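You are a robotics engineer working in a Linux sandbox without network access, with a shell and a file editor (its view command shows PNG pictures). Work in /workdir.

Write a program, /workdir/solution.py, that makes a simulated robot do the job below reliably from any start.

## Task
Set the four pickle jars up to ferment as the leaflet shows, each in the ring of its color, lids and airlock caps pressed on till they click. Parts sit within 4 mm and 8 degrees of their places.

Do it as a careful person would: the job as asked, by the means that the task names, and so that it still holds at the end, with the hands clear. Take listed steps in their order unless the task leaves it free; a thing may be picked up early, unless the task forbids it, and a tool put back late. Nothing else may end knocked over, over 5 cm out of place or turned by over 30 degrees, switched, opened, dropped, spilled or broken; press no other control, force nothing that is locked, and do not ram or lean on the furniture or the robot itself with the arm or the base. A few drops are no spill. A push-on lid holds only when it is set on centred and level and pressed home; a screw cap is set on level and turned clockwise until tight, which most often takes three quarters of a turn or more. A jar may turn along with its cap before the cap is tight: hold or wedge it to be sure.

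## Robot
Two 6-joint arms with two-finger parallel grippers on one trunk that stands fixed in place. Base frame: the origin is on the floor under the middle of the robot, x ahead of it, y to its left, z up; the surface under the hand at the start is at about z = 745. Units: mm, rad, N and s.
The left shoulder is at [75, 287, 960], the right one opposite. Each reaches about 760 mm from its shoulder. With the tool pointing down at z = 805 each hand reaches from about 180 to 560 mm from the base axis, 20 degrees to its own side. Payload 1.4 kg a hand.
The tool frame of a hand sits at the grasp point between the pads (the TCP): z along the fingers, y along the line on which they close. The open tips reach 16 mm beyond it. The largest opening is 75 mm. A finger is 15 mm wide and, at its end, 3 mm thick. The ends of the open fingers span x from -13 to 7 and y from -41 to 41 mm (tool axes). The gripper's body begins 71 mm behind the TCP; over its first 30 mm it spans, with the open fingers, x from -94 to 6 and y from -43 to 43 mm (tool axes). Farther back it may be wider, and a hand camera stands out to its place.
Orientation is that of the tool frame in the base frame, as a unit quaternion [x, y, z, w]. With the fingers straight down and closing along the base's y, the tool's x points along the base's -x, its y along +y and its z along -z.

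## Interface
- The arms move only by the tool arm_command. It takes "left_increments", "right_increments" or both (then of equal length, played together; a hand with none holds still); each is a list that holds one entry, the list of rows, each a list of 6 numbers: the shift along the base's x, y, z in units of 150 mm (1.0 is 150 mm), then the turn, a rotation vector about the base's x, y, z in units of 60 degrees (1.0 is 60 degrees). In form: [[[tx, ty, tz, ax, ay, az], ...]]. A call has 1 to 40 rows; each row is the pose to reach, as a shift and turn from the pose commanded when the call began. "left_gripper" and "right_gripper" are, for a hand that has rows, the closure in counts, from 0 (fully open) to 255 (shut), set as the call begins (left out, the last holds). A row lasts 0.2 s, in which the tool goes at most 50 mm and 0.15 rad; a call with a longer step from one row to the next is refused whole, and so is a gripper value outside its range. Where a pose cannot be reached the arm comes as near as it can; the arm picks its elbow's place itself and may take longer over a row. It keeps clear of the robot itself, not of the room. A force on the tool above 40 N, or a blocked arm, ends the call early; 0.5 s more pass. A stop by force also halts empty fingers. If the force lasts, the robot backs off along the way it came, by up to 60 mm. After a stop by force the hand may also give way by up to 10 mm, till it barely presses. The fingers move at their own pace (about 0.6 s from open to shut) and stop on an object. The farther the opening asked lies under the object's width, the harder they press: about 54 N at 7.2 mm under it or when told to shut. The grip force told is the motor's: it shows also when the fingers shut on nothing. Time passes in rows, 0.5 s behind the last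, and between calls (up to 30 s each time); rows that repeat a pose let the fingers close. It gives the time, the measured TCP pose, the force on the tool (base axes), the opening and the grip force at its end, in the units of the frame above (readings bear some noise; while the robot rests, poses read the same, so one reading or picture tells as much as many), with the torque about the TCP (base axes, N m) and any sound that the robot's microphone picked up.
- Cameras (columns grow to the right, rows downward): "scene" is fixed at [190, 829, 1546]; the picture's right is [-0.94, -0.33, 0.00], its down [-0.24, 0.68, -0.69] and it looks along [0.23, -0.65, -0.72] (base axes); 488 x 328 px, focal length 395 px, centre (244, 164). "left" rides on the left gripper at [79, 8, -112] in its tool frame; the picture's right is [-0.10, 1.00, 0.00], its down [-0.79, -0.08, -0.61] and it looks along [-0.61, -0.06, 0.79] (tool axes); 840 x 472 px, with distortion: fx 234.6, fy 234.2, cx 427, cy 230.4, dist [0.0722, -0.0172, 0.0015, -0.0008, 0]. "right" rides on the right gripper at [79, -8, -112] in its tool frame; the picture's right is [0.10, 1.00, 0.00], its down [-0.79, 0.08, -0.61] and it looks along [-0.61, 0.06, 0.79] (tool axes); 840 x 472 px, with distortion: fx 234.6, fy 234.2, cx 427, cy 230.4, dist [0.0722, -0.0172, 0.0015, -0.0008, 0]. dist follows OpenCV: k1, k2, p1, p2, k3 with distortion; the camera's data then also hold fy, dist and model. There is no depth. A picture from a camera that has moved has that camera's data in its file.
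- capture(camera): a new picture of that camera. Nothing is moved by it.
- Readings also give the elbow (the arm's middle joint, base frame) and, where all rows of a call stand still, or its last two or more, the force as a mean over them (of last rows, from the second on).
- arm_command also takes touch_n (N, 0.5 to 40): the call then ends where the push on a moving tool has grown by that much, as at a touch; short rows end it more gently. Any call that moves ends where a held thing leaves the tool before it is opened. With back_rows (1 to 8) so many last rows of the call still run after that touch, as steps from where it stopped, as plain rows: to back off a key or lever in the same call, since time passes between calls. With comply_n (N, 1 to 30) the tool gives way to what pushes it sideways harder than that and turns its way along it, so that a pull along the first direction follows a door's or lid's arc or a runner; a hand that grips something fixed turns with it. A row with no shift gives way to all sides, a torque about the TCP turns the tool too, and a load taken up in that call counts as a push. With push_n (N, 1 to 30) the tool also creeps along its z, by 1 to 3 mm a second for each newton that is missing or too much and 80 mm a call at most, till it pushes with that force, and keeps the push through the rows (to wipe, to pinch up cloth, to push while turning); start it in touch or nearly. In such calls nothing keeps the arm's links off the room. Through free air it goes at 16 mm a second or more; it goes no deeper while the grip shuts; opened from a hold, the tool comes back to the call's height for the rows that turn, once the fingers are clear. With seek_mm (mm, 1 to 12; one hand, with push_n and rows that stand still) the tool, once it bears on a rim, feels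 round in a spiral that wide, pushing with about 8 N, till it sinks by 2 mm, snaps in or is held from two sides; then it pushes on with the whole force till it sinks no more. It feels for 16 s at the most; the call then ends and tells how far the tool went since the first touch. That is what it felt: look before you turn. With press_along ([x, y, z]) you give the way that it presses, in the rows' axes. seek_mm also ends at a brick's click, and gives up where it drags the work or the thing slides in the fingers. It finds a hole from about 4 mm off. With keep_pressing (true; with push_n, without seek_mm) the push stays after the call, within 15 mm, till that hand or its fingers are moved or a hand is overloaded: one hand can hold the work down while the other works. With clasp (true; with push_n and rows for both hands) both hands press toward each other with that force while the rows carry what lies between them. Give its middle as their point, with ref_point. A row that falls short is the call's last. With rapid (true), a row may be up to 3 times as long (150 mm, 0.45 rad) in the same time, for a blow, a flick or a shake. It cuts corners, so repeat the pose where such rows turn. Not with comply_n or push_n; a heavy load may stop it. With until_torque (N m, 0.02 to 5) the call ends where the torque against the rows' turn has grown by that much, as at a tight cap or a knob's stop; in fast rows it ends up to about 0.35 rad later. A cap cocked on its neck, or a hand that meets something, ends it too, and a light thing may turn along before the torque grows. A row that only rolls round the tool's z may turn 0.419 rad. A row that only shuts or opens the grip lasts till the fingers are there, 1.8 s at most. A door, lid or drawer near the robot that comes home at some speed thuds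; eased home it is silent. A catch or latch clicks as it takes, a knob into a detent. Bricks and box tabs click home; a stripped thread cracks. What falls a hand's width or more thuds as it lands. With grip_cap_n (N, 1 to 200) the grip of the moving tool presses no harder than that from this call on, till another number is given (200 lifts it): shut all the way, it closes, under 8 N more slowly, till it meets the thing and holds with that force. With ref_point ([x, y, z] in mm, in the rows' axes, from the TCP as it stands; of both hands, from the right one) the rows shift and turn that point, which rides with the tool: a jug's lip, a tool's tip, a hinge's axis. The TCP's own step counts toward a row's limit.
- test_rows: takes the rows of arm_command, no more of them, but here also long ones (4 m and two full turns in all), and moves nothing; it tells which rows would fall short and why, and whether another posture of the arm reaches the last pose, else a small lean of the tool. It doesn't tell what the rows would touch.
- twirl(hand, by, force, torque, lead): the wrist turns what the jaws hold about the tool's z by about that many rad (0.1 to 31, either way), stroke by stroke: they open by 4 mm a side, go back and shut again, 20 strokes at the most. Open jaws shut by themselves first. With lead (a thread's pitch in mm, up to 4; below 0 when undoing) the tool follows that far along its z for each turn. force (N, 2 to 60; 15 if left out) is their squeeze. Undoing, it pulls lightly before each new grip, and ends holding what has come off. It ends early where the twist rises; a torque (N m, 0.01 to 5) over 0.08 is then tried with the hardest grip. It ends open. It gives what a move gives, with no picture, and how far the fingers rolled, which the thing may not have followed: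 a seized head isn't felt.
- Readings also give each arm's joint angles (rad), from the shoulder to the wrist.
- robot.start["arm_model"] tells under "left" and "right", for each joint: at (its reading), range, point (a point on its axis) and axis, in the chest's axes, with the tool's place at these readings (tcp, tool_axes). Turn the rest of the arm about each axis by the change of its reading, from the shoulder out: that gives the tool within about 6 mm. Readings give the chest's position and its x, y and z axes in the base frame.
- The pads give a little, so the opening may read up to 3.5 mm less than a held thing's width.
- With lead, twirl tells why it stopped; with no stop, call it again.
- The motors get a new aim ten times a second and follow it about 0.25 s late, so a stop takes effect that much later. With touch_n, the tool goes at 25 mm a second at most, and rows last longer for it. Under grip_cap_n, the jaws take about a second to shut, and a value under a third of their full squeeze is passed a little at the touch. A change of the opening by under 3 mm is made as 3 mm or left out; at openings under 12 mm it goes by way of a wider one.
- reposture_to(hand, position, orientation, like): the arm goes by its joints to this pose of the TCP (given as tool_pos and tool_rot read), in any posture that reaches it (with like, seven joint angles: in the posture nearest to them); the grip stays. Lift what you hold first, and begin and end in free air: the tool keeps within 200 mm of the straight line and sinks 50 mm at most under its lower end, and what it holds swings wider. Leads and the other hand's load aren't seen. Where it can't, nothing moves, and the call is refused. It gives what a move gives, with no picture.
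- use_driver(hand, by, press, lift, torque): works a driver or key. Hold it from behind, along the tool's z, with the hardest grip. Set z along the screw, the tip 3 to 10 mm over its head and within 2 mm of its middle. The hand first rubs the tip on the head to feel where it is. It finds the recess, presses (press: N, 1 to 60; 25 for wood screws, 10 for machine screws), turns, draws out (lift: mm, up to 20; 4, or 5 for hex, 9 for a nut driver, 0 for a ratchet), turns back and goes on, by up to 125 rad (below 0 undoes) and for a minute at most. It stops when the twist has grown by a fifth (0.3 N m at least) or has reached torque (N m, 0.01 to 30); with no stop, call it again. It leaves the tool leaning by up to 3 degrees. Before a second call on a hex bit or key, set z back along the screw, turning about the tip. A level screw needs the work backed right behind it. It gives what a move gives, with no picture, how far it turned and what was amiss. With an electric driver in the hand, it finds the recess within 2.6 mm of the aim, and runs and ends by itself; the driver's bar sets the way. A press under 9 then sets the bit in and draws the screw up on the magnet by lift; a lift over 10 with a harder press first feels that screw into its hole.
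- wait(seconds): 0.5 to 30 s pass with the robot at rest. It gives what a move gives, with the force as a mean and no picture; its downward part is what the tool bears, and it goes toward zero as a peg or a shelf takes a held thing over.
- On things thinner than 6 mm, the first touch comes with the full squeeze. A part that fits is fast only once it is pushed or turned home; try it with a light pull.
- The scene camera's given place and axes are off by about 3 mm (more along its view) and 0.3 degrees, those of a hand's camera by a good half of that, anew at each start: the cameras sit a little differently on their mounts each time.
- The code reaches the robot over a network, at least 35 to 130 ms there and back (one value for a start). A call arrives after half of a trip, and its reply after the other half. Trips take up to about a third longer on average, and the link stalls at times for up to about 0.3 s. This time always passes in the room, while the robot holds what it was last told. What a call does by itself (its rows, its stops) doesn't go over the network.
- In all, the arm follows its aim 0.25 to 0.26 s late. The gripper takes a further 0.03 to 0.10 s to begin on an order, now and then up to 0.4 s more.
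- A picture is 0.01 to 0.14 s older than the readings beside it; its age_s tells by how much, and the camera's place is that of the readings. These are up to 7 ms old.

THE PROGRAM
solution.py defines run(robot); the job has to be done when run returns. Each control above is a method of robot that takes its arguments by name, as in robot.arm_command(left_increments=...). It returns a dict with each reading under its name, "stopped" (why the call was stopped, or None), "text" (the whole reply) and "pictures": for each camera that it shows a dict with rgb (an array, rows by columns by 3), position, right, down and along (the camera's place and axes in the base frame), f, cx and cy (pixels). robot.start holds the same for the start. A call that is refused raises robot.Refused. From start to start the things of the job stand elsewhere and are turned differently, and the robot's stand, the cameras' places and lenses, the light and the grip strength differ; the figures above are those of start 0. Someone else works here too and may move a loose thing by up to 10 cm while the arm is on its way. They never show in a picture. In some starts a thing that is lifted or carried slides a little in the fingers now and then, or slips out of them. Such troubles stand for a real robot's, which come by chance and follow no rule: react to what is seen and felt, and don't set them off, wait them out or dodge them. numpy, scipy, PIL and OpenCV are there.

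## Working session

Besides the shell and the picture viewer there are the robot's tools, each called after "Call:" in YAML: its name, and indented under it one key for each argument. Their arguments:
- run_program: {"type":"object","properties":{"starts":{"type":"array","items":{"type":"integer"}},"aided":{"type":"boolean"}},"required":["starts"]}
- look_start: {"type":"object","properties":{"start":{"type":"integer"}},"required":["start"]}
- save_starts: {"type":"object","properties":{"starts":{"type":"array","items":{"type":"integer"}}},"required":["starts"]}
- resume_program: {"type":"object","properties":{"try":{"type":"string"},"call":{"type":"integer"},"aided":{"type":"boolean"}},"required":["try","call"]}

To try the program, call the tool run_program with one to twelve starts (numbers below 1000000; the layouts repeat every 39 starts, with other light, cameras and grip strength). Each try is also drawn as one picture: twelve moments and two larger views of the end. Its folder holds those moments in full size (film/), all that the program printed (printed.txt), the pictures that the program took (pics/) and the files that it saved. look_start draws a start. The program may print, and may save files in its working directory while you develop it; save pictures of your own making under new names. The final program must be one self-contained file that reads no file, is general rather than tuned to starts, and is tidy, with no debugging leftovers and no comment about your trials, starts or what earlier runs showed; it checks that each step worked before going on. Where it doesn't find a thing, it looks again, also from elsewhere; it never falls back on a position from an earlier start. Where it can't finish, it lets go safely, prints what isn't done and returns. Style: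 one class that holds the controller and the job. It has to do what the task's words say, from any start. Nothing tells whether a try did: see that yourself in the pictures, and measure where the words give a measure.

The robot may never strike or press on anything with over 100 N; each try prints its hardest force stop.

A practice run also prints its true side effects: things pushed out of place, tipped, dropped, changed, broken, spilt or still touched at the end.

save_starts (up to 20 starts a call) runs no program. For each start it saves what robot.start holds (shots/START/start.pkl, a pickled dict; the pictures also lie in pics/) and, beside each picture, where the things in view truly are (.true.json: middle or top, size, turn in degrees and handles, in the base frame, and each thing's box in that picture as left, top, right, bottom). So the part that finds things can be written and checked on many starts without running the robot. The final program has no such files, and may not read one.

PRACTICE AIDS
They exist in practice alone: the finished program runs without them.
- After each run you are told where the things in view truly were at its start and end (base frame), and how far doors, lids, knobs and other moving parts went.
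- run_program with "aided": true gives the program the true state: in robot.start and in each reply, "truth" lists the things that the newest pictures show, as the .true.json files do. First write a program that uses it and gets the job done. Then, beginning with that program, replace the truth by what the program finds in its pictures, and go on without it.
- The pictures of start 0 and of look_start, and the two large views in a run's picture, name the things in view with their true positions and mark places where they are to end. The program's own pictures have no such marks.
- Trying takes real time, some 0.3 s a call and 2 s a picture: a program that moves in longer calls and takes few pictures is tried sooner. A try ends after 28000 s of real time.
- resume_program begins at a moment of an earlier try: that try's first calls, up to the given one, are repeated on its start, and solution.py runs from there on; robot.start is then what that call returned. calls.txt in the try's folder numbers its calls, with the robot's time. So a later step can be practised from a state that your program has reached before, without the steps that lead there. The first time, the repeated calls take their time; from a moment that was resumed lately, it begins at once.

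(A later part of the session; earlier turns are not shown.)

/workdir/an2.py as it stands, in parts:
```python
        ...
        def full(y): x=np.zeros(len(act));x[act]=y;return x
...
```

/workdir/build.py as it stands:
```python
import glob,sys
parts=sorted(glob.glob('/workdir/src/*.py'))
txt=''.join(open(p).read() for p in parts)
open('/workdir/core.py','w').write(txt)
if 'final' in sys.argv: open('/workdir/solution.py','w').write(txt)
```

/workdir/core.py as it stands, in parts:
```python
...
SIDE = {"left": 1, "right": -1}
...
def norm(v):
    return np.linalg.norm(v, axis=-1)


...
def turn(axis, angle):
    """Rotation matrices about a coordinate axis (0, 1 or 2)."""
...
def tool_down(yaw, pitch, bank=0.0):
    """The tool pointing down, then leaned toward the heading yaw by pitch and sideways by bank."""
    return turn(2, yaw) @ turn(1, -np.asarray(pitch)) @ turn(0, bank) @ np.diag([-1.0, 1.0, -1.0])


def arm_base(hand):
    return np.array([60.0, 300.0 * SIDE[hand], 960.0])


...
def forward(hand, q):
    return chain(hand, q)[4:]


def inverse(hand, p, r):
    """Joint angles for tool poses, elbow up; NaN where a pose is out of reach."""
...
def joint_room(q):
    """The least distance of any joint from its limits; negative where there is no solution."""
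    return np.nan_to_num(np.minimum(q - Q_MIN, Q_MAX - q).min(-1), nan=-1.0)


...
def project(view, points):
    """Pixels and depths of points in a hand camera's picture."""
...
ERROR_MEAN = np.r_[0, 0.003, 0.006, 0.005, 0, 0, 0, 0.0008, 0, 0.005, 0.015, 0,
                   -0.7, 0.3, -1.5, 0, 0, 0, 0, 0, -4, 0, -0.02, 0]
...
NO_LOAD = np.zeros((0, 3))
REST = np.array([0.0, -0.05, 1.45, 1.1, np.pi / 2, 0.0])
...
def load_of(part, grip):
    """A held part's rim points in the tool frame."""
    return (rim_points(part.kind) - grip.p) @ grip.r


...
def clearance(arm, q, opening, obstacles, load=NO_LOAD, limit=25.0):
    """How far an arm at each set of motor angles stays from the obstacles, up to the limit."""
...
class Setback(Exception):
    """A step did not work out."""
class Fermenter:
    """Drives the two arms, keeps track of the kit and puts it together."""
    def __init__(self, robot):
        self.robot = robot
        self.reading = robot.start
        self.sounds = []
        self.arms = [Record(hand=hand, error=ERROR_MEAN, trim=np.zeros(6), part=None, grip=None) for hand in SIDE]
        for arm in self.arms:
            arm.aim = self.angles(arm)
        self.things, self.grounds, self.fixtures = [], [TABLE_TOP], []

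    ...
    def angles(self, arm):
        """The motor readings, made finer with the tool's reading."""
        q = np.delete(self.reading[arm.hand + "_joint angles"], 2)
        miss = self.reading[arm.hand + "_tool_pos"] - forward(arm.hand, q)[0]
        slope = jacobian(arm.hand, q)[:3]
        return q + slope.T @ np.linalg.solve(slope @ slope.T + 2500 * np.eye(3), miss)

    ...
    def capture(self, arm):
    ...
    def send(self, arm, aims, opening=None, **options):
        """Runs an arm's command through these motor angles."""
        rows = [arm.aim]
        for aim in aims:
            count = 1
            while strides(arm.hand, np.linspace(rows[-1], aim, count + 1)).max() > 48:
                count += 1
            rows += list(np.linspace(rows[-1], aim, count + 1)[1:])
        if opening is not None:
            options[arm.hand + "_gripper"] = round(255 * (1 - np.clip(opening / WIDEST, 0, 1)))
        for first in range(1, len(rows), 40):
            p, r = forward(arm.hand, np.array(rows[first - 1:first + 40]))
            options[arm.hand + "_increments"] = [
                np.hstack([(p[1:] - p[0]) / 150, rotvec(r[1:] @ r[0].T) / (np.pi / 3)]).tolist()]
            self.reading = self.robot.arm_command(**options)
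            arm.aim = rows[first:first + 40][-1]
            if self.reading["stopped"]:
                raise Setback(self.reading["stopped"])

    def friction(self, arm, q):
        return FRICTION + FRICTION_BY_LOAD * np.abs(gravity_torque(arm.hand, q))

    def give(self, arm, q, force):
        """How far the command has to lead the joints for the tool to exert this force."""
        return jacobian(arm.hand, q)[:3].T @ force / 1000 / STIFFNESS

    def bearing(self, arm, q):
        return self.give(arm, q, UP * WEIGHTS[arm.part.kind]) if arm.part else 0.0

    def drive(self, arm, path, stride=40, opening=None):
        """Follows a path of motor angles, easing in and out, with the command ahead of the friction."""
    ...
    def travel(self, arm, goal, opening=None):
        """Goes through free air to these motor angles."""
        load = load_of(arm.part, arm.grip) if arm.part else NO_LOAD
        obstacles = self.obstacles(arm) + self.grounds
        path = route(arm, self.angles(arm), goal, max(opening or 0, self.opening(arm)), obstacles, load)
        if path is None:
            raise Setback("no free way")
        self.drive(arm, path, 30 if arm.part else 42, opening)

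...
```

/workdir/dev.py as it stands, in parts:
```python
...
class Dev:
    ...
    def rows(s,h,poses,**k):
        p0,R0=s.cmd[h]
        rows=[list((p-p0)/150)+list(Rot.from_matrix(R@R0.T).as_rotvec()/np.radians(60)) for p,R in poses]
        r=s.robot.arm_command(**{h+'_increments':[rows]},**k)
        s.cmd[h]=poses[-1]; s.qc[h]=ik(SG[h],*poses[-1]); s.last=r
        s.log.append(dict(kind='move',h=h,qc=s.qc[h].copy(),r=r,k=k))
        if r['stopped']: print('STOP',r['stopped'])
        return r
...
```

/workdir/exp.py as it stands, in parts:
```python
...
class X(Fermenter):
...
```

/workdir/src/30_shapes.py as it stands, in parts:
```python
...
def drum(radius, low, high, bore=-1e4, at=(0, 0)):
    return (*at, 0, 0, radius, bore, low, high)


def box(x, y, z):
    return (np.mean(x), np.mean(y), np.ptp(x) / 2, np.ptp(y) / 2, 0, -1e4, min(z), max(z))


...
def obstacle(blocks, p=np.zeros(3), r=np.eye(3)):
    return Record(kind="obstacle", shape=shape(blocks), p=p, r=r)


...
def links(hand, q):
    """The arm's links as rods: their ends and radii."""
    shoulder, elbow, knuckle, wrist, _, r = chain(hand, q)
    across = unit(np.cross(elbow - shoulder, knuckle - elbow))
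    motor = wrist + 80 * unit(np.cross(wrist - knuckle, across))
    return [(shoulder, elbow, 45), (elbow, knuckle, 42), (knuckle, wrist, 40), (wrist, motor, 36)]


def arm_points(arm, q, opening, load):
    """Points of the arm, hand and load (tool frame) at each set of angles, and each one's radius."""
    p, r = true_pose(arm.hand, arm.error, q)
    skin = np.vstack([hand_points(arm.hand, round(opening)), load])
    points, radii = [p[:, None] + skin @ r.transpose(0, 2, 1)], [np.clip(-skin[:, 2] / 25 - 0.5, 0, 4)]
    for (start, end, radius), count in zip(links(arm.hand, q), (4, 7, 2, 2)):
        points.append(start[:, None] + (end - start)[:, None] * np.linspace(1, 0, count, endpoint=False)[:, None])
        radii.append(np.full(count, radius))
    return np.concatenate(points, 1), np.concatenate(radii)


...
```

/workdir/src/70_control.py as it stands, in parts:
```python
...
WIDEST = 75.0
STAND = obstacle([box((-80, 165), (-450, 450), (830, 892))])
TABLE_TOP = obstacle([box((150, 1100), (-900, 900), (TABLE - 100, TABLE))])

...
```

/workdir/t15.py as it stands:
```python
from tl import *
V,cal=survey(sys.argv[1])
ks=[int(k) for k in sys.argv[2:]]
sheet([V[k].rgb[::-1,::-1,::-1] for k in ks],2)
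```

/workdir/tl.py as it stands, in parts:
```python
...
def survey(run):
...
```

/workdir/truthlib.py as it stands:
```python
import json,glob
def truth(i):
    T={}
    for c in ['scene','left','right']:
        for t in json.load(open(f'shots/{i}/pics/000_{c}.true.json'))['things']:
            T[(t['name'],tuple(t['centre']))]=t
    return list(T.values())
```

```bash
cd /workdir; python3 - <<'E'
f='src/30_shapes.py';s=open(f).read()
s=s.replace('''    for (start, end, radius), count in zip(links(arm.hand, q), (4, 7, 2, 2)):
        points.append(start[:, None] + (end - start)[:, None] * np.linspace(1, 0, count, endpoint=False)[:, None])
        radii.append(np.full(count, radius))
''','''    shares = [0.8, 1], np.arange(1, 8) / 7, [0.5, 1], [0.5, 1]
    for (start, end, radius), share in zip(links(arm.hand, q), shares):
        points.append(start[:, None] + (end - start)[:, None] * np.array(share)[:, None])
        radii.append(np.full(len(share), radius))
''')
open(f,'w').write(s)
f='src/70_control.py';s=open(f).read()
s=s.replace('''STAND = obstacle([box((-80, 165), (-450, 450), (830, 892))])
''','''BODY = obstacle([box((-80, 165), (-450, 450), (830, 892)), drum(30, 890, 1700)]
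                + [drum(62, 890, 1000, at=arm_base(hand)[:2]) for hand in SIDE])
''')
open(f,'w').write(s)
E
sed -i 's/STAND/BODY/g' exp.py; python3 build.py
cat > t11.py <<'E'
from tl import *
V,cal=survey('012_start25');v0=V[0];p0,r0=forward('left',v0.q);c=r0.T@(v0.told[0]-p0);Rc=r0.T@v0.told[1];free=V[1].free
rng=np.random.default_rng(0);N=30000
P=np.c_[rng.integers(22,52,N)*10,rng.integers(4,56,N)*10,rng.integers(93,106,N)*10].astype(float);A=np.c_[rng.integers(-20,21,N)*5,rng.integers(-3,10,N)*5,rng.integers(-6,7,N)*5*(rng.random(N)<.5)]
R=tool_down(*np.radians(A).T);q=inverse('left',P,R);ok=(joint_room(q)>.2)&(q[:,1]>-.6)
arm=Record(hand='left',error=ERROR_MEAN*0)
P,A,R,q=P[ok],A[ok],R[ok],q[ok]
leaf=obstacle([box((-300,0),(-350,350),(-400,400))],np.array([560,0,745.]),turn(1,np.radians(31))@turn(2,np.pi))
ok=np.concatenate([clearance(arm,x,75,[BODY,obstacle([box((150,900),(-900,900),(700,890))]),leaf],limit=30)>=29 for x in np.array_split(q,20)]);P,A,R,q=P[ok],A[ok],R[ok],q[ok];print(len(q))
G=np.array([(x,y,z) for x in range(230,731,50) for y in range(-150,651,50) for z in (765,)],float)
wt=np.where(G[:,1]<50,.5,1)*np.where((G[:,0]>680)|(G[:,1]>560),.6,1)
I=[]
for p,r in zip(P,R):
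    v=Record(**{**vars(v0),'position':p+r@c,'rotation':r@Rc});uv,d=project(v,G);i=np.round(uv).astype(int)
    s=(d>0)&(i>=20).all(1)&(i<[820,452]).all(1);s[s]=free[i[s,1],i[s,0]]>0
    ray=G-v.position;D=norm(ray);u=ray/D[:,None]
    I.append((s*(280/D)**2*(-u[:,2]*1.4))[:,None,None]*(np.eye(3)-u[:,:,None]*u[:,None]))
I=np.array(I,np.float32);X=np.c_[np.ones(len(q)),(q-q.mean(0))[:,[0,1,3,4,5]]/[.5,.3,.4,.4,.8]]
sel=list(rng.choice(len(q),11))
for it in range(44):
    sel.pop(0);H=I[sel].sum(0)+np.eye(3,dtype=np.float32)*.1;J=X[sel].T@X[sel]+np.eye(6)*.1
    sub=rng.choice(len(q),2500,replace=False) if it<33 else np.arange(len(q))
    sc=np.log(np.linalg.det(H+I[sub]))@wt/wt.sum()+.2*np.log(1+np.einsum('ni,ij,nj->n',X[sub],np.linalg.inv(J),X[sub]))
    sel.append(sub[sc.argmax()])
print(sc.max())
D=np.abs(q[sel][:,None]-q[sel]).max(-1);best=None
for k in range(20000):
    o=rng.permutation(11) if best is None else best[1].copy()
    a,b=np.sort(rng.choice(12,2,replace=False));o[a:b]=o[a:b][::-1];L=D[o[1:],o[:-1]].sum()
    if best is None or L<best[0]: best=(L,o)
sel=np.array(sel)[best[1]]
print([tuple(int(x) for x in np.r_[P[k],A[k]]) for k in sel]);print(q[sel])
print((np.trace(I[sel],axis1=2,axis2=3)>0).sum(0).reshape(11,-1))
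E
time OMP_NUM_THREADS=1 python3 t11.py
```

```text
11095
1.3931083315747392
[(480, 120, 940, -85, 20, 0), (510, 250, 960, -80, -10, 25), (510, 520, 980, -75, -5, 20), (430, 520, 940, -50, 40, 0), (220, 550, 950, 5, 30, 5), (220, 310, 1000, 5, 20, -5), (420, 270, 940, -10, 45, 0), (220, 110, 950, 15, 30, 0), (510, 80, 980, 80, -10, -30), (490, 260, 950, 100, 5, -5), (470, 430, 940, 95, 15, 0)]
[[ 0.37  0.68  1.05  1.25  1.26 -1.08]
 [ 0.32  0.47  1.44  0.91  1.92 -1.17]
 [-0.35  0.55  1.19  1.04  1.62 -1.68]
 [-0.71  0.62  1.21  1.32  0.87 -1.58]
 [-1.1  -0.14  2.1   0.81  1.18 -0.92]
 [-0.16 -0.58  2.15  1.23  1.46 -0.07]
 [ 0.05 -0.14  2.27  0.22  1.49 -0.09]
 [ 1.05 -0.18  2.12  1.06  2.07  1.27]
 [ 0.35  0.37  1.56  0.67  1.51  1.81]
 [ 0.03  0.53  1.26  1.28  1.67  1.77]
 [-0.31  0.62  1.14  1.32  1.83  1.34]]
[[3 4 5 5 6 6 6 6 5 6 7 7 7 5 4 4 3]
 [5 5 5 5 5 6 7 7 8 8 8 7 6 6 5 4 4]
 [3 4 4 4 5 6 7 7 7 8 8 8 6 6 6 5 3]
 [3 3 4 6 5 6 7 7 7 6 7 6 6 5 6 5 4]
 [5 5 5 6 7 7 7 7 6 6 6 7 7 6 6 6 4]
 [5 5 6 7 7 7 7 7 7 6 6 5 7 7 6 6 4]
 [5 6 7 7 7 8 6 7 7 7 7 7 6 7 7 6 5]
 [5 4 5 5 6 7 7 8 8 9 7 7 5 7 8 6 4]
 [4 4 6 6 6 7 8 8 9 9 6 7 4 5 6 7 5]
 [4 7 6 5 6 7 8 8 9 8 7 7 5 5 5 6 6]
 [6 7 5 5 5 6 7 7 9 8 7 6 5 6 5 5 6]]
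real	0m7.406s
user	0m6.705s
sys	0m0.642s
```

```bash
cd /workdir; python3 - <<'E'
f='src/70_control.py';s=open(f).read()
s=s.replace('''            arm.aim = rows[first:first + 40][-1]
            if self.reading["stopped"]:
                raise Setback(self.reading["stopped"])
''','''            arm.aim = rows[first:first + 40][-1]
            self.sounds.append(self.reading.get("heard") or "")
            trouble = self.reading["stopped"] or next((key for key in self.reading if "out of reach" in key), None)
            if trouble:
                arm.aim, arm.adrift = self.angles(arm), True
                raise Setback(trouble)

    def regain(self, arm):
        """Gives the arm a known command again after a call that was cut short."""
        q = self.angles(arm)
        p, r = forward(arm.hand, q)
        self.reading = self.robot.reposture_to(hand=arm.hand, position=p.tolist(), like=np.insert(q, 2, 0).tolist(),
                                               orientation=Rotation.from_matrix(r).as_quat().tolist())
        arm.aim, arm.adrift = q, False
''')
s=s.replace('''        load = load_of(arm.part, arm.grip) if arm.part else NO_LOAD
''','''        if arm.adrift:
            self.regain(arm)
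        load = load_of(arm.part, arm.grip) if arm.part else NO_LOAD
''')
s=s.replace("trim=np.zeros(6), part=None, grip=None) for hand in SIDE]","trim=np.zeros(6), adrift=False, part=None, grip=None)\n                     for hand in SIDE]")
open(f,'w').write(s)
from truthlib import truth
for i in range(39):
    T=truth(i);c=[t for t in T if 'caddy' in t['name']][0]
    print(i,c['centre'][:2],' '.join(f"{t['name'].split()[-1][:3]}{t['tilt']}({t['centre'][0]:.0f},{t['centre'][1]:.0f})" for t in T if t['tilt']>40), '|',sum(5<t['tilt']<=40 for t in T))
E
python3 build.py
cat > solution.py <<'E'
import sys; sys.path.insert(0,'/workdir')
from core import *
import pickle,time
np.set_printoptions(precision=2,suppress=True,linewidth=200)
SURVEY=[(480, 120, 940, -85, 20, 0), (510, 250, 960, -80, -10, 25), (510, 520, 980, -75, -5, 20), (430, 520, 940, -50, 40, 0), (220, 550, 950, 5, 30, 5), (220, 310, 1000, 5, 20, -5), (420, 270, 940, -10, 45, 0), (220, 110, 950, 15, 30, 0), (510, 80, 980, 80, -10, -30), (490, 260, 950, 100, 5, -5), (470, 430, 940, 95, 15, 0)]
def run(robot):
    f=Fermenter(robot);V=[]
    f.fixtures=[BODY,obstacle([box((150,900),(-900,900),(700,880))])]
    f.travel(f.arms[1],REST)
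    for arm in f.arms:
        s=SIDE[arm.hand]
        for x,y,z,*a in SURVEY:
            a=np.radians(a)
            try: f.travel(arm,inverse(arm.hand,np.array([x,s*y,z]),tool_down(s*a[0],a[1],s*a[2])))
            except Setback as e: print(e,x,y,z)
            v=f.capture(arm);del v.smooth;V.append(v)
        f.travel(arm,REST)
    print(max(np.abs(v.lag).max() for v in V))
    pickle.dump(V,open('views.pkl','wb'))
E
```

```text
0 [441.0, 40.0]  | 2
1 [418.0, -28.0]  | 1
2 [490.0, -50.0]  | 2
3 [392.0, 1.0]  | 2
4 [464.0, -108.0] air90(458,-634) | 2
5 [335.0, -9.0] air90(411,-351) | 1
6 [388.0, 66.0] air90(273,-329) | 2
7 [538.0, -24.0] air63(524,-344) air90(505,-508) | 1
8 [392.0, 47.0]  | 2
9 [501.0, 21.0]  | 2
10 [397.0, 66.0]  | 1
11 [477.0, -81.0] air90(566,-537) | 0
12 [420.0, -7.0] air90(365,-345) | 1
13 [453.0, -35.0]  | 1
14 [507.0, -49.0] air90(737,-427) air90(429,-582) | 4
15 [434.0, -6.0] air90(430,-337) | 1
16 [490.0, 100.0] air90(452,-339) air90(534,-403) | 2
17 [411.0, -40.0] air90(426,-527) air90(469,-571) | 0
18 [463.0, 120.0]  | 0
19 [490.0, 50.0] air90(631,-461) | 2
20 [516.0, 68.0]  | 2
21 [479.0, 51.0]  | 2
22 [536.0, -25.0] air90(644,-553) air90(583,-493) | 3
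23 [501.0, 49.0] jar90(489,528) | 3
24 [386.0, -10.0]  | 3
25 [440.0, 50.0]  | 1
26 [492.0, -89.0] air90(493,-539) | 2
27 [506.0, 0.0] air90(646,-499) | 4
28 [398.0, 24.0]  | 3
29 [465.0, 73.0]  | 3
30 [478.0, -45.0] air90(478,-589) | 2
31 [411.0, 48.0]  | 2
32 [485.0, 8.0] air90(395,-401) jar65(483,111) | 2
33 [585.0, -54.0] air73(582,-504) | 3
34 [542.0, 37.0]  | 1
35 [490.0, 50.0]  | 2
36 [482.0, 2.0] air90(627,-405) air90(439,-326) | 1
37 [411.0, -111.0] air90(387,-537) | 3
38 [512.0, -83.0]  | 1
```

Call:
run_program:
  starts: [4,7,14,16,22,23,27,32,33,37]
  aided: true

```text
start 4: the program ran to its end; ended at 81 s after 47 calls; force stops 0; side effects: none; picture: runs/019_start4/film.png
truly, at the start (base frame, mm): fermenting caddy middle [464.0, -108.0, 762.0], turned -160.0 degrees; cucumber pickle jar middle [570.0, 196.0, 804.0], turned -30.0 degrees; pickling weight middle [470.0, 190.0, 768.0], turned -90.0 degrees; airlock middle [590.0, -554.0, 775.0], turned 58.0 degrees; carrot pickle jar middle [464.0, 315.0, 804.0], turned -156.0 degrees; pickling weight middle [421.0, 66.0, 768.0], turned 120.0 degrees; airlock middle [347.0, -556.0, 775.0], turned 131.0 degrees; cabbage pickle jar middle [578.0, 343.0, 800.0], turned 147.0 degrees; pickling weight middle [328.0, 335.0, 765.0], turned 68.0 degrees; airlock middle [316.0, -475.0, 775.0], turned 1.0 degrees; lemon pickle jar middle [346.0, 104.0, 804.0], turned 91.0 degrees; pickling weight middle [341.0, 213.0, 768.0], turned 174.0 degrees; airlock middle [458.0, -634.0, 760.0], turned -43.0 degrees; fermenting lid middle [603.0, -291.0, 768.0], turned -174.0 degrees; airlock cap middle [365.0, -280.0, 761.0], turned -90.0 degrees; fermenting lid middle [585.0, -395.0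, 768.0], turned -23.0 degrees
truly, at the end (base frame, mm): fermenting caddy middle [464.0, -108.0, 762.0], turned -160.0 degrees; cucumber pickle jar middle [570.0, 196.0, 804.0], turned -30.0 degrees; pickling weight middle [470.0, 190.0, 768.0], turned -90.0 degrees; airlock middle [590.0, -554.0, 775.0], turned 58.0 degrees; carrot pickle jar middle [464.0, 315.0, 804.0], turned -156.0 degrees; pickling weight middle [421.0, 66.0, 768.0], turned 120.0 degrees; airlock middle [347.0, -556.0, 775.0], turned 131.0 degrees; cabbage pickle jar middle [578.0, 343.0, 800.0], turned 147.0 degrees; pickling weight middle [328.0, 335.0, 765.0], turned 68.0 degrees; airlock middle [316.0, -475.0, 775.0], turned 1.0 degrees; lemon pickle jar middle [346.0, 104.0, 804.0], turned 91.0 degrees; pickling weight middle [341.0, 213.0, 768.0], turned 174.0 degrees; airlock middle [458.0, -634.0, 760.0], turned -43.0 degrees; fermenting lid middle [603.0, -291.0, 768.0], turned -174.0 degrees; airlock cap middle [365.0, -280.0, 761.0], turned -90.0 degrees; fermenting lid middle [585.0, -395.0, 768.0], turned -23.0 degrees
0.04959504550743632

start 7: the program ran to its end; ended at 80 s after 47 calls; force stops 0; side effects: none; picture: runs/019_start7/film.png
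truly, at the start (base frame, mm): fermenting caddy middle [538.0, -24.0, 762.0], turned -81.0 degrees; cucumber pickle jar middle [635.0, 292.0, 804.0], turned -78.0 degrees; pickling weight middle [545.0, 289.0, 768.0], turned -88.0 degrees; airlock middle [524.0, -344.0, 772.0], turned 85.0 degrees; carrot pickle jar middle [542.0, 379.0, 804.0], turned -103.0 degrees; pickling weight middle [521.0, 205.0, 768.0], turned -157.0 degrees; airlock middle [518.0, -445.0, 775.0], turned -44.0 degrees; cabbage pickle jar middle [632.0, 382.0, 804.0], turned -83.0 degrees; pickling weight middle [433.0, 407.0, 768.0], turned 46.0 degrees; airlock middle [640.0, -377.0, 785.0], turned -105.0 degrees; lemon pickle jar middle [390.0, 162.0, 800.0], turned 170.0 degrees; pickling weight middle [455.0, 286.0, 768.0], turned -88.0 degrees; airlock middle [505.0, -508.0, 760.0], turned 135.0 degrees; fermenting lid middle [607.0, -209.0, 768.0], turned -92.0 degrees; airlock cap middle [384.0, -179.0, 761.0], turned -128.0 degrees; fermenting lid middle [604.0, -299.0, 768.0], turned -92.0 degrees
truly, at the end (base frame, mm): fermenting caddy middle [538.0, -24.0, 762.0], turned -81.0 degrees; cucumber pickle jar middle [635.0, 292.0, 804.0], turned -78.0 degrees; pickling weight middle [545.0, 289.0, 768.0], turned -88.0 degrees; airlock middle [524.0, -344.0, 772.0], turned 85.0 degrees; carrot pickle jar middle [542.0, 379.0, 804.0], turned -103.0 degrees; pickling weight middle [521.0, 205.0, 768.0], turned -157.0 degrees; airlock middle [518.0, -445.0, 775.0], turned -44.0 degrees; cabbage pickle jar middle [632.0, 382.0, 804.0], turned -83.0 degrees; pickling weight middle [433.0, 407.0, 768.0], turned 46.0 degrees; airlock middle [640.0, -377.0, 785.0], turned -105.0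 degrees; lemon pickle jar middle [390.0, 162.0, 800.0], turned 170.0 degrees; pickling weight middle [455.0, 286.0, 768.0], turned -88.0 degrees; airlock middle [505.0, -508.0, 760.0], turned 135.0 degrees; fermenting lid middle [607.0, -209.0, 768.0], turned -92.0 degrees; airlock cap middle [384.0, -179.0, 761.0], turned -128.0 degrees; fermenting lid middle [604.0, -299.0, 768.0], turned -92.0 degrees
0.04747471978935902

start 14: the program ran to its end; ended at 75 s after 47 calls; force stops 0; side effects: none; picture: runs/019_start14/film.png
truly, at the start (base frame, mm): fermenting caddy middle [507.0, -49.0, 762.0], turned -85.0 degrees; cucumber pickle jar middle [679.0, 243.0, 800.0], turned 88.0 degrees; pickling weight middle [598.0, 302.0, 768.0], turned -2.0 degrees; airlock middle [737.0, -427.0, 760.0], turned -97.0 degrees; carrot pickle jar middle [503.0, 362.0, 804.0], turned 55.0 degrees; pickling weight middle [461.0, 123.0, 768.0], turned -150.0 degrees; airlock middle [429.0, -582.0, 760.0], turned -177.0 degrees; cabbage pickle jar middle [608.0, 395.0, 800.0], turned 171.0 degrees; pickling weight middle [405.0, 364.0, 768.0], turned 155.0 degrees; airlock middle [588.0, -507.0, 775.0], turned -136.0 degrees; lemon pickle jar middle [610.0, 150.0, 804.0], turned -115.0 degrees; pickling weight middle [385.0, 185.0, 768.0], turned -125.0 degrees; airlock middle [369.0, -508.0, 775.0], turned 164.0 degrees; fermenting lid middle [668.0, -261.0, 766.0], turned 165.0 degrees; airlock cap middle [401.0, -201.0, 759.0], turned 164.0 degrees; fermenting lid middle [637.0, -357.0, 768.0], turned -125.0 degrees
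truly, at the end (base frame, mm): fermenting caddy middle [507.0, -49.0, 762.0], turned -85.0 degrees; cucumber pickle jar middle [679.0, 243.0, 800.0], turned 88.0 degrees; pickling weight middle [598.0, 302.0, 768.0], turned -2.0 degrees; airlock middle [737.0, -427.0, 760.0], turned -97.0 degrees; carrot pickle jar middle [503.0, 362.0, 804.0], turned 55.0 degrees; pickling weight middle [461.0, 123.0, 768.0], turned -150.0 degrees; airlock middle [429.0, -582.0, 760.0], turned -177.0 degrees; cabbage pickle jar middle [608.0, 395.0, 800.0], turned 171.0 degrees; pickling weight middle [405.0, 364.0, 768.0], turned 155.0 degrees; airlock middle [588.0, -507.0, 775.0], turned -136.0 degrees; lemon pickle jar middle [610.0, 150.0, 804.0], turned -115.0 degrees; airlock middle [369.0, -508.0, 775.0], turned 164.0 degrees; fermenting lid middle [668.0, -261.0, 766.0], turned 165.0 degrees; airlock cap middle [401.0, -201.0, 759.0], turned 164.0 degrees; fermenting lid middle [637.0, -357.0, 768.0], turned -125.0 degrees; airlock cap middle [405.0, -269.0, 761.0], turned -107.0 degrees
0.04939524227272929

start 16: the program ran to its end; ended at 78 s after 47 calls; force stops 0; side effects: none; picture: runs/019_start16/film.png
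truly, at the start (base frame, mm): fermenting caddy middle [490.0, 100.0, 762.0], turned -90.0 degrees; cucumber pickle jar middle [556.0, 414.0, 804.0], turned -72.0 degrees; pickling weight middle [467.0, 401.0, 768.0], turned -82.0 degrees; airlock middle [616.0, -299.0, 775.0], turned 150.0 degrees; carrot pickle jar middle [454.0, 490.0, 804.0], turned -97.0 degrees; pickling weight middle [475.0, 255.0, 765.0], turned -39.0 degrees; airlock middle [356.0, -358.0, 775.0], turned 60.0 degrees; cabbage pickle jar middle [546.0, 531.0, 804.0], turned -122.0 degrees; pickling weight middle [379.0, 460.0, 768.0], turned -173.0 degrees; airlock middle [452.0, -339.0, 760.0], turned 8.0 degrees; lemon pickle jar middle [366.0, 282.0, 804.0], turned 65.0 degrees; pickling weight middle [362.0, 389.0, 768.0], turned 86.0 degrees; airlock middle [534.0, -403.0, 760.0], turned -127.0 degrees; fermenting lid middle [560.0, -64.0, 768.0], turned 106.0 degrees; airlock cap middle [365.0, -80.0, 761.0], turned -90.0 degrees; fermenting lid middle [630.0, -203.0, 764.0], turned 113.0 degrees
truly, at the end (base frame, mm): fermenting caddy middle [490.0, 100.0, 762.0], turned -90.0 degrees; cucumber pickle jar middle [556.0, 414.0, 804.0], turned -72.0 degrees; pickling weight middle [467.0, 401.0, 768.0], turned -82.0 degrees; airlock middle [616.0, -299.0, 775.0], turned 150.0 degrees; carrot pickle jar middle [454.0, 490.0, 804.0], turned -97.0 degrees; pickling weight middle [475.0, 255.0, 765.0], turned -39.0 degrees; airlock middle [356.0, -358.0, 775.0], turned 60.0 degrees; cabbage pickle jar middle [546.0, 531.0, 804.0], turned -122.0 degrees; pickling weight middle [379.0, 460.0, 768.0], turned -173.0 degrees; airlock middle [452.0, -339.0, 760.0], turned 8.0 degrees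; lemon pickle jar middle [366.0, 282.0, 804.0], turned 65.0 degrees; pickling weight middle [362.0, 389.0, 768.0], turned 86.0 degrees; airlock middle [534.0, -403.0, 760.0], turned -127.0 degrees; fermenting lid middle [560.0, -64.0, 768.0], turned 106.0 degrees; airlock cap middle [365.0, -80.0, 761.0], turned -90.0 degrees; fermenting lid middle [630.0, -203.0, 764.0], turned 113.0 degrees
0.04800018662190553

start 22: the program ran to its end; ended at 76 s after 47 calls; force stops 0; side effects: none; picture: runs/019_start22/film.png
truly, at the start (base frame, mm): fermenting caddy middle [536.0, -25.0, 762.0], turned -87.0 degrees; cucumber pickle jar middle [671.0, 258.0, 800.0], turned -43.0 degrees; pickling weight middle [510.0, 252.0, 768.0], turned -88.0 degrees; airlock middle [644.0, -553.0, 760.0], turned -153.0 degrees; carrot pickle jar middle [507.0, 342.0, 804.0], turned -103.0 degrees; pickling weight middle [419.0, 174.0, 768.0], turned -12.0 degrees; airlock middle [583.0, -493.0, 760.0], turned -123.0 degrees; cabbage pickle jar middle [602.0, 372.0, 804.0], turned 180.0 degrees; pickling weight middle [377.0, 337.0, 768.0], turned 157.0 degrees; airlock middle [382.0, -435.0, 785.0], turned 48.0 degrees; lemon pickle jar middle [643.0, 161.0, 804.0], turned -33.0 degrees; pickling weight middle [420.0, 249.0, 768.0], turned -88.0 degrees; airlock middle [414.0, -495.0, 775.0], turned 49.0 degrees; fermenting lid middle [670.0, -238.0, 766.0], turned -42.0 degrees; airlock cap middle [415.0, -230.0, 761.0], turned -90.0 degrees; fermenting lid middle [664.0, -354.0, 767.0], turned 41.0 degrees
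truly, at the end (base frame, mm): fermenting caddy middle [536.0, -25.0, 762.0], turned -87.0 degrees; cucumber pickle jar middle [671.0, 258.0, 800.0], turned -43.0 degrees; pickling weight middle [510.0, 252.0, 768.0], turned -88.0 degrees; airlock middle [644.0, -553.0, 760.0], turned -153.0 degrees; carrot pickle jar middle [507.0, 342.0, 804.0], turned -103.0 degrees; pickling weight middle [419.0, 174.0, 768.0], turned -12.0 degrees; airlock middle [583.0, -493.0, 760.0], turned -123.0 degrees; cabbage pickle jar middle [602.0, 372.0, 804.0], turned 180.0 degrees; pickling weight middle [377.0, 337.0, 768.0], turned 157.0 degrees; airlock middle [382.0, -435.0, 785.0], turned 48.0 degrees; lemon pickle jar middle [643.0, 161.0, 804.0], turned -33.0 degrees; pickling weight middle [420.0, 249.0, 768.0], turned -88.0 degrees; airlock middle [414.0, -495.0, 775.0], turned 49.0 degrees; fermenting lid middle [670.0, -238.0, 766.0], turned -42.0 degrees; airlock cap middle [415.0, -230.0, 761.0], turned -90.0 degrees; fermenting lid middle [664.0, -354.0, 767.0], turned 41.0 degrees
0.05444871309927479

start 23: the program ran to its end; ended at 76 s after 47 calls; force stops 0; side effects: none; picture: runs/019_start23/film.png
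truly, at the start (base frame, mm): fermenting caddy middle [501.0, 49.0, 762.0], turned -94.0 degrees; cucumber pickle jar middle [670.0, 332.0, 801.0], turned -147.0 degrees; pickling weight middle [505.0, 298.0, 768.0], turned -85.0 degrees; airlock middle [643.0, -306.0, 785.0], turned 112.0 degrees; carrot pickle jar middle [489.0, 528.0, 775.0], turned 5.0 degrees; pickling weight middle [535.0, 209.0, 768.0], turned 32.0 degrees; airlock middle [587.0, -329.0, 785.0], turned -162.0 degrees; cabbage pickle jar middle [584.0, 478.0, 801.0], turned -172.0 degrees; pickling weight middle [576.0, 288.0, 768.0], turned -1.0 degrees; airlock middle [527.0, -381.0, 775.0], turned -91.0 degrees; lemon pickle jar middle [631.0, 214.0, 804.0], turned -76.0 degrees; pickling weight middle [384.0, 310.0, 768.0], turned -8.0 degrees; airlock middle [626.0, -390.0, 775.0], turned -51.0 degrees; fermenting lid middle [679.0, -145.0, 764.0], turned -45.0 degrees; airlock cap middle [398.0, -172.0, 761.0], turned 109.0 degrees; fermenting lid middle [610.0, -240.0, 768.0], turned -90.0 degrees
truly, at the end (base frame, mm): fermenting caddy middle [501.0, 49.0, 762.0], turned -94.0 degrees; cucumber pickle jar middle [670.0, 332.0, 801.0], turned -147.0 degrees; pickling weight middle [505.0, 298.0, 768.0], turned -85.0 degrees; airlock middle [643.0, -306.0, 785.0], turned 112.0 degrees; carrot pickle jar middle [489.0, 528.0, 775.0], turned 5.0 degrees; pickling weight middle [535.0, 209.0, 768.0], turned 32.0 degrees; airlock middle [587.0, -329.0, 785.0], turned -162.0 degrees; cabbage pickle jar middle [584.0, 478.0, 801.0], turned -172.0 degrees; pickling weight middle [576.0, 288.0, 768.0], turned -1.0 degrees; airlock middle [527.0, -381.0, 775.0], turned -91.0 degrees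; lemon pickle jar middle [631.0, 214.0, 804.0], turned -76.0 degrees; pickling weight middle [384.0, 310.0, 768.0], turned -8.0 degrees; airlock middle [626.0, -390.0, 775.0], turned -51.0 degrees; fermenting lid middle [679.0, -145.0, 764.0], turned -45.0 degrees; fermenting lid middle [610.0, -240.0, 768.0], turned -90.0 degrees; airlock cap middle [455.0, -178.0, 761.0], turned -90.0 degrees
0.04646742886956545

start 27: the program ran to its end; ended at 77 s after 47 calls; force stops 0; side effects: none; picture: runs/019_start27/film.png
truly, at the start (base frame, mm): fermenting caddy middle [506.0, 0.0, 762.0], turned -89.0 degrees; cucumber pickle jar middle [626.0, 278.0, 804.0], turned -8.0 degrees; pickling weight middle [519.0, 247.0, 768.0], turned 80.0 degrees; airlock middle [691.0, -399.0, 775.0], turned -37.0 degrees; carrot pickle jar middle [482.0, 368.0, 804.0], turned 79.0 degrees; pickling weight middle [375.0, 146.0, 766.0], turned -2.0 degrees; airlock middle [564.0, -351.0, 785.0], turned 102.0 degrees; cabbage pickle jar middle [632.0, 418.0, 801.0], turned 151.0 degrees; pickling weight middle [400.0, 423.0, 765.0], turned 142.0 degrees; airlock middle [423.0, -336.0, 785.0], turned 91.0 degrees; lemon pickle jar middle [651.0, 169.0, 804.0], turned -154.0 degrees; pickling weight middle [439.0, 276.0, 768.0], turned -93.0 degrees; airlock middle [646.0, -499.0, 760.0], turned -179.0 degrees; fermenting lid middle [628.0, -172.0, 768.0], turned 125.0 degrees; airlock cap middle [435.0, -150.0, 759.0], turned -140.0 degrees; fermenting lid middle [610.0, -290.0, 768.0], turned -90.0 degrees
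truly, at the end (base frame, mm): fermenting caddy middle [506.0, 0.0, 762.0], turned -89.0 degrees; cucumber pickle jar middle [626.0, 278.0, 804.0], turned -8.0 degrees; pickling weight middle [519.0, 247.0, 768.0], turned 80.0 degrees; airlock middle [691.0, -399.0, 775.0], turned -37.0 degrees; carrot pickle jar middle [482.0, 368.0, 804.0], turned 79.0 degrees; pickling weight middle [375.0, 146.0, 766.0], turned -2.0 degrees; airlock middle [564.0, -351.0, 785.0], turned 102.0 degrees; cabbage pickle jar middle [632.0, 418.0, 801.0], turned 151.0 degrees; pickling weight middle [400.0, 423.0, 765.0], turned 142.0 degrees; airlock middle [423.0, -336.0, 785.0], turned 91.0 degrees; lemon pickle jar middle [651.0, 169.0, 804.0], turned -154.0 degrees; pickling weight middle [439.0, 276.0, 768.0], turned -93.0 degrees; airlock middle [646.0, -499.0, 760.0], turned -179.0 degrees; fermenting lid middle [628.0, -172.0, 768.0], turned 125.0 degrees; fermenting lid middle [610.0, -290.0, 768.0], turned -90.0 degrees; airlock cap middle [455.0, -228.0, 761.0], turned -90.0 degrees
0.04452018333588259

start 32: the program ran to its end; ended at 76 s after 47 calls; force stops 0; side effects: none; picture: runs/019_start32/film.png
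truly, at the start (base frame, mm): fermenting caddy middle [485.0, 8.0, 762.0], turned -88.0 degrees; cucumber pickle jar middle [564.0, 299.0, 804.0], turned -86.0 degrees; pickling weight middle [405.0, 290.0, 768.0], turned -83.0 degrees; airlock middle [486.0, -440.0, 775.0], turned 26.0 degrees; carrot pickle jar middle [500.0, 433.0, 804.0], turned -171.0 degrees; pickling weight middle [318.0, 178.0, 764.0], turned 91.0 degrees; airlock middle [395.0, -401.0, 770.0], turned 31.0 degrees; cabbage pickle jar middle [588.0, 384.0, 804.0], turned -180.0 degrees; pickling weight middle [347.0, 422.0, 768.0], turned 84.0 degrees; airlock middle [413.0, -454.0, 775.0], turned 87.0 degrees; lemon pickle jar middle [483.0, 111.0, 792.0], turned -42.0 degrees; pickling weight middle [328.0, 330.0, 768.0], turned 116.0 degrees; airlock middle [546.0, -445.0, 775.0], turned 69.0 degrees; fermenting lid middle [581.0, -187.0, 768.0], turned -80.0 degrees; airlock cap middle [327.0, -151.0, 756.0], turned -94.0 degrees; fermenting lid middle [560.0, -290.0, 768.0], turned -90.0 degrees
truly, at the end (base frame, mm): fermenting caddy middle [485.0, 8.0, 762.0], turned -88.0 degrees; cucumber pickle jar middle [564.0, 299.0, 804.0], turned -86.0 degrees; pickling weight middle [405.0, 290.0, 768.0], turned -83.0 degrees; airlock middle [486.0, -440.0, 775.0], turned 26.0 degrees; carrot pickle jar middle [500.0, 433.0, 804.0], turned -171.0 degrees; pickling weight middle [318.0, 178.0, 764.0], turned 91.0 degrees; airlock middle [395.0, -401.0, 770.0], turned 31.0 degrees; cabbage pickle jar middle [588.0, 384.0, 804.0], turned -180.0 degrees; pickling weight middle [347.0, 422.0, 768.0], turned 84.0 degrees; airlock middle [413.0, -454.0, 775.0], turned 87.0 degrees; lemon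 pickle jar middle [483.0, 111.0, 792.0], turned -42.0 degrees; pickling weight middle [328.0, 330.0, 768.0], turned 116.0 degrees; airlock middle [546.0, -445.0, 775.0], turned 69.0 degrees; fermenting lid middle [581.0, -187.0, 768.0], turned -80.0 degrees; airlock cap middle [327.0, -151.0, 756.0], turned -94.0 degrees; fermenting lid middle [560.0, -290.0, 768.0], turned -90.0 degrees
0.047528800958213546

start 33: the program ran to its end; ended at 81 s after 47 calls; force stops 0; side effects: none; picture: runs/019_start33/film.png
truly, at the start (base frame, mm): fermenting caddy middle [585.0, -54.0, 762.0], turned -87.0 degrees; cucumber pickle jar middle [678.0, 237.0, 804.0], turned -81.0 degrees; pickling weight middle [572.0, 248.0, 768.0], turned 92.0 degrees; airlock middle [582.0, -504.0, 762.0], turned 16.0 degrees; carrot pickle jar middle [428.0, 301.0, 800.0], turned 84.0 degrees; pickling weight middle [551.0, 158.0, 768.0], turned 102.0 degrees; airlock middle [723.0, -487.0, 775.0], turned 69.0 degrees; cabbage pickle jar middle [679.0, 327.0, 804.0], turned -86.0 degrees; pickling weight middle [454.0, 384.0, 765.0], turned -12.0 degrees; airlock middle [419.0, -492.0, 775.0], turned 178.0 degrees; lemon pickle jar middle [705.0, 123.0, 804.0], turned 159.0 degrees; pickling weight middle [464.0, 183.0, 768.0], turned -53.0 degrees; airlock middle [477.0, -503.0, 775.0], turned 119.0 degrees; fermenting lid middle [729.0, -255.0, 764.0], turned -123.0 degrees; airlock cap middle [443.0, -245.0, 761.0], turned 132.0 degrees; fermenting lid middle [660.0, -340.0, 768.0], turned -90.0 degrees
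truly, at the end (base frame, mm): fermenting caddy middle [585.0, -54.0, 762.0], turned -87.0 degrees; cucumber pickle jar middle [678.0, 237.0, 804.0], turned -81.0 degrees; pickling weight middle [572.0, 248.0, 768.0], turned 92.0 degrees; airlock middle [582.0, -504.0, 762.0], turned 16.0 degrees; carrot pickle jar middle [428.0, 301.0, 800.0], turned 84.0 degrees; pickling weight middle [551.0, 158.0, 768.0], turned 102.0 degrees; airlock middle [723.0, -487.0, 775.0], turned 69.0 degrees; cabbage pickle jar middle [679.0, 327.0, 804.0], turned -86.0 degrees; pickling weight middle [454.0, 384.0, 765.0], turned -12.0 degrees; airlock middle [419.0, -492.0, 775.0], turned 178.0 degrees; lemon pickle jar middle [705.0, 123.0, 804.0], turned 159.0 degrees; pickling weight middle [464.0, 183.0, 768.0], turned -53.0 degrees; airlock middle [477.0, -503.0, 775.0], turned 119.0 degrees; fermenting lid middle [729.0, -255.0, 764.0], turned -123.0 degrees; airlock cap middle [443.0, -245.0, 761.0], turned 132.0 degrees; fermenting lid middle [660.0, -340.0, 768.0], turned -90.0 degrees
0.04646084948713192

start 37: the program ran to its end; ended at 76 s after 47 calls; force stops 0; side effects: none; picture: runs/019_start37/film.png
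truly, at the start (base frame, mm): fermenting caddy middle [411.0, -111.0, 762.0], turned -88.0 degrees; cucumber pickle jar middle [550.0, 160.0, 804.0], turned -173.0 degrees; pickling weight middle [419.0, 182.0, 768.0], turned 117.0 degrees; airlock middle [387.0, -537.0, 760.0], turned -180.0 degrees; carrot pickle jar middle [428.0, 318.0, 804.0], turned 37.0 degrees; pickling weight middle [391.0, 80.0, 768.0], turned 62.0 degrees; airlock middle [440.0, -559.0, 775.0], turned 27.0 degrees; cabbage pickle jar middle [529.0, 303.0, 804.0], turned -22.0 degrees; pickling weight middle [339.0, 319.0, 768.0], turned 22.0 degrees; airlock middle [275.0, -435.0, 775.0], turned 12.0 degrees; lemon pickle jar middle [581.0, 58.0, 800.0], turned -83.0 degrees; pickling weight middle [346.0, 204.0, 768.0], turned -98.0 degrees; airlock middle [290.0, -508.0, 785.0], turned 31.0 degrees; fermenting lid middle [572.0, -274.0, 764.0], turned 2.0 degrees; airlock cap middle [285.0, -261.0, 758.0], turned -150.0 degrees; fermenting lid middle [549.0, -401.0, 768.0], turned 13.0 degrees
truly, at the end (base frame, mm): fermenting caddy middle [411.0, -111.0, 762.0], turned -88.0 degrees; cucumber pickle jar middle [550.0, 160.0, 804.0], turned -173.0 degrees; pickling weight middle [419.0, 182.0, 768.0], turned 117.0 degrees; carrot pickle jar middle [428.0, 318.0, 804.0], turned 37.0 degrees; pickling weight middle [391.0, 80.0, 768.0], turned 62.0 degrees; cabbage pickle jar middle [529.0, 303.0, 804.0], turned -22.0 degrees; pickling weight middle [339.0, 319.0, 768.0], turned 22.0 degrees; airlock middle [275.0, -435.0, 775.0], turned 12.0 degrees; lemon pickle jar middle [581.0, 58.0, 800.0], turned -83.0 degrees; pickling weight middle [346.0, 204.0, 768.0], turned -98.0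 degrees; fermenting lid middle [572.0, -274.0, 764.0], turned 2.0 degrees; airlock cap middle [285.0, -261.0, 758.0], turned -150.0 degrees; fermenting lid middle [549.0, -401.0, 768.0], turned 13.0 degrees; airlock cap middle [355.0, -328.0, 761.0], turned -90.0 degrees; fermenting lid middle [420.0, -300.0, 768.0], turned -90.0 degrees; airlock cap middle [315.0, -376.0, 761.0], turned -90.0 degrees
0.05153758659706065
```

```bash
cd /workdir
rm -f runs/012_*/views.pkl runs/011_*/views.pkl; cat > t19.py <<'E'
from tl import *
for s in sys.argv[1:]: survey('019_start'+s)
E
export OMP_NUM_THREADS=1; python3 t19.py 4 7 14 16 22 & python3 t19.py 23 27 32 33 37; wait; python3 t15.py 019_start32 0 2 5 6 12 14 16 20
```

```text
019_start4 median 0.2000647251958849 216
019_start7 median 0.22083627511962167 230
019_start14 median 0.2282963621057461 247
019_start16 median 0.2309902232941775 171
019_start22 median 0.19530975849789345 279
019_start23 median 0.2567699406502486 242
019_start27 median 0.25587304457348714 270
019_start32 median 0.23211022114795177 206
019_start33 median 0.2246158557249843 236
019_start37 median 0.22768904226068942 164
```

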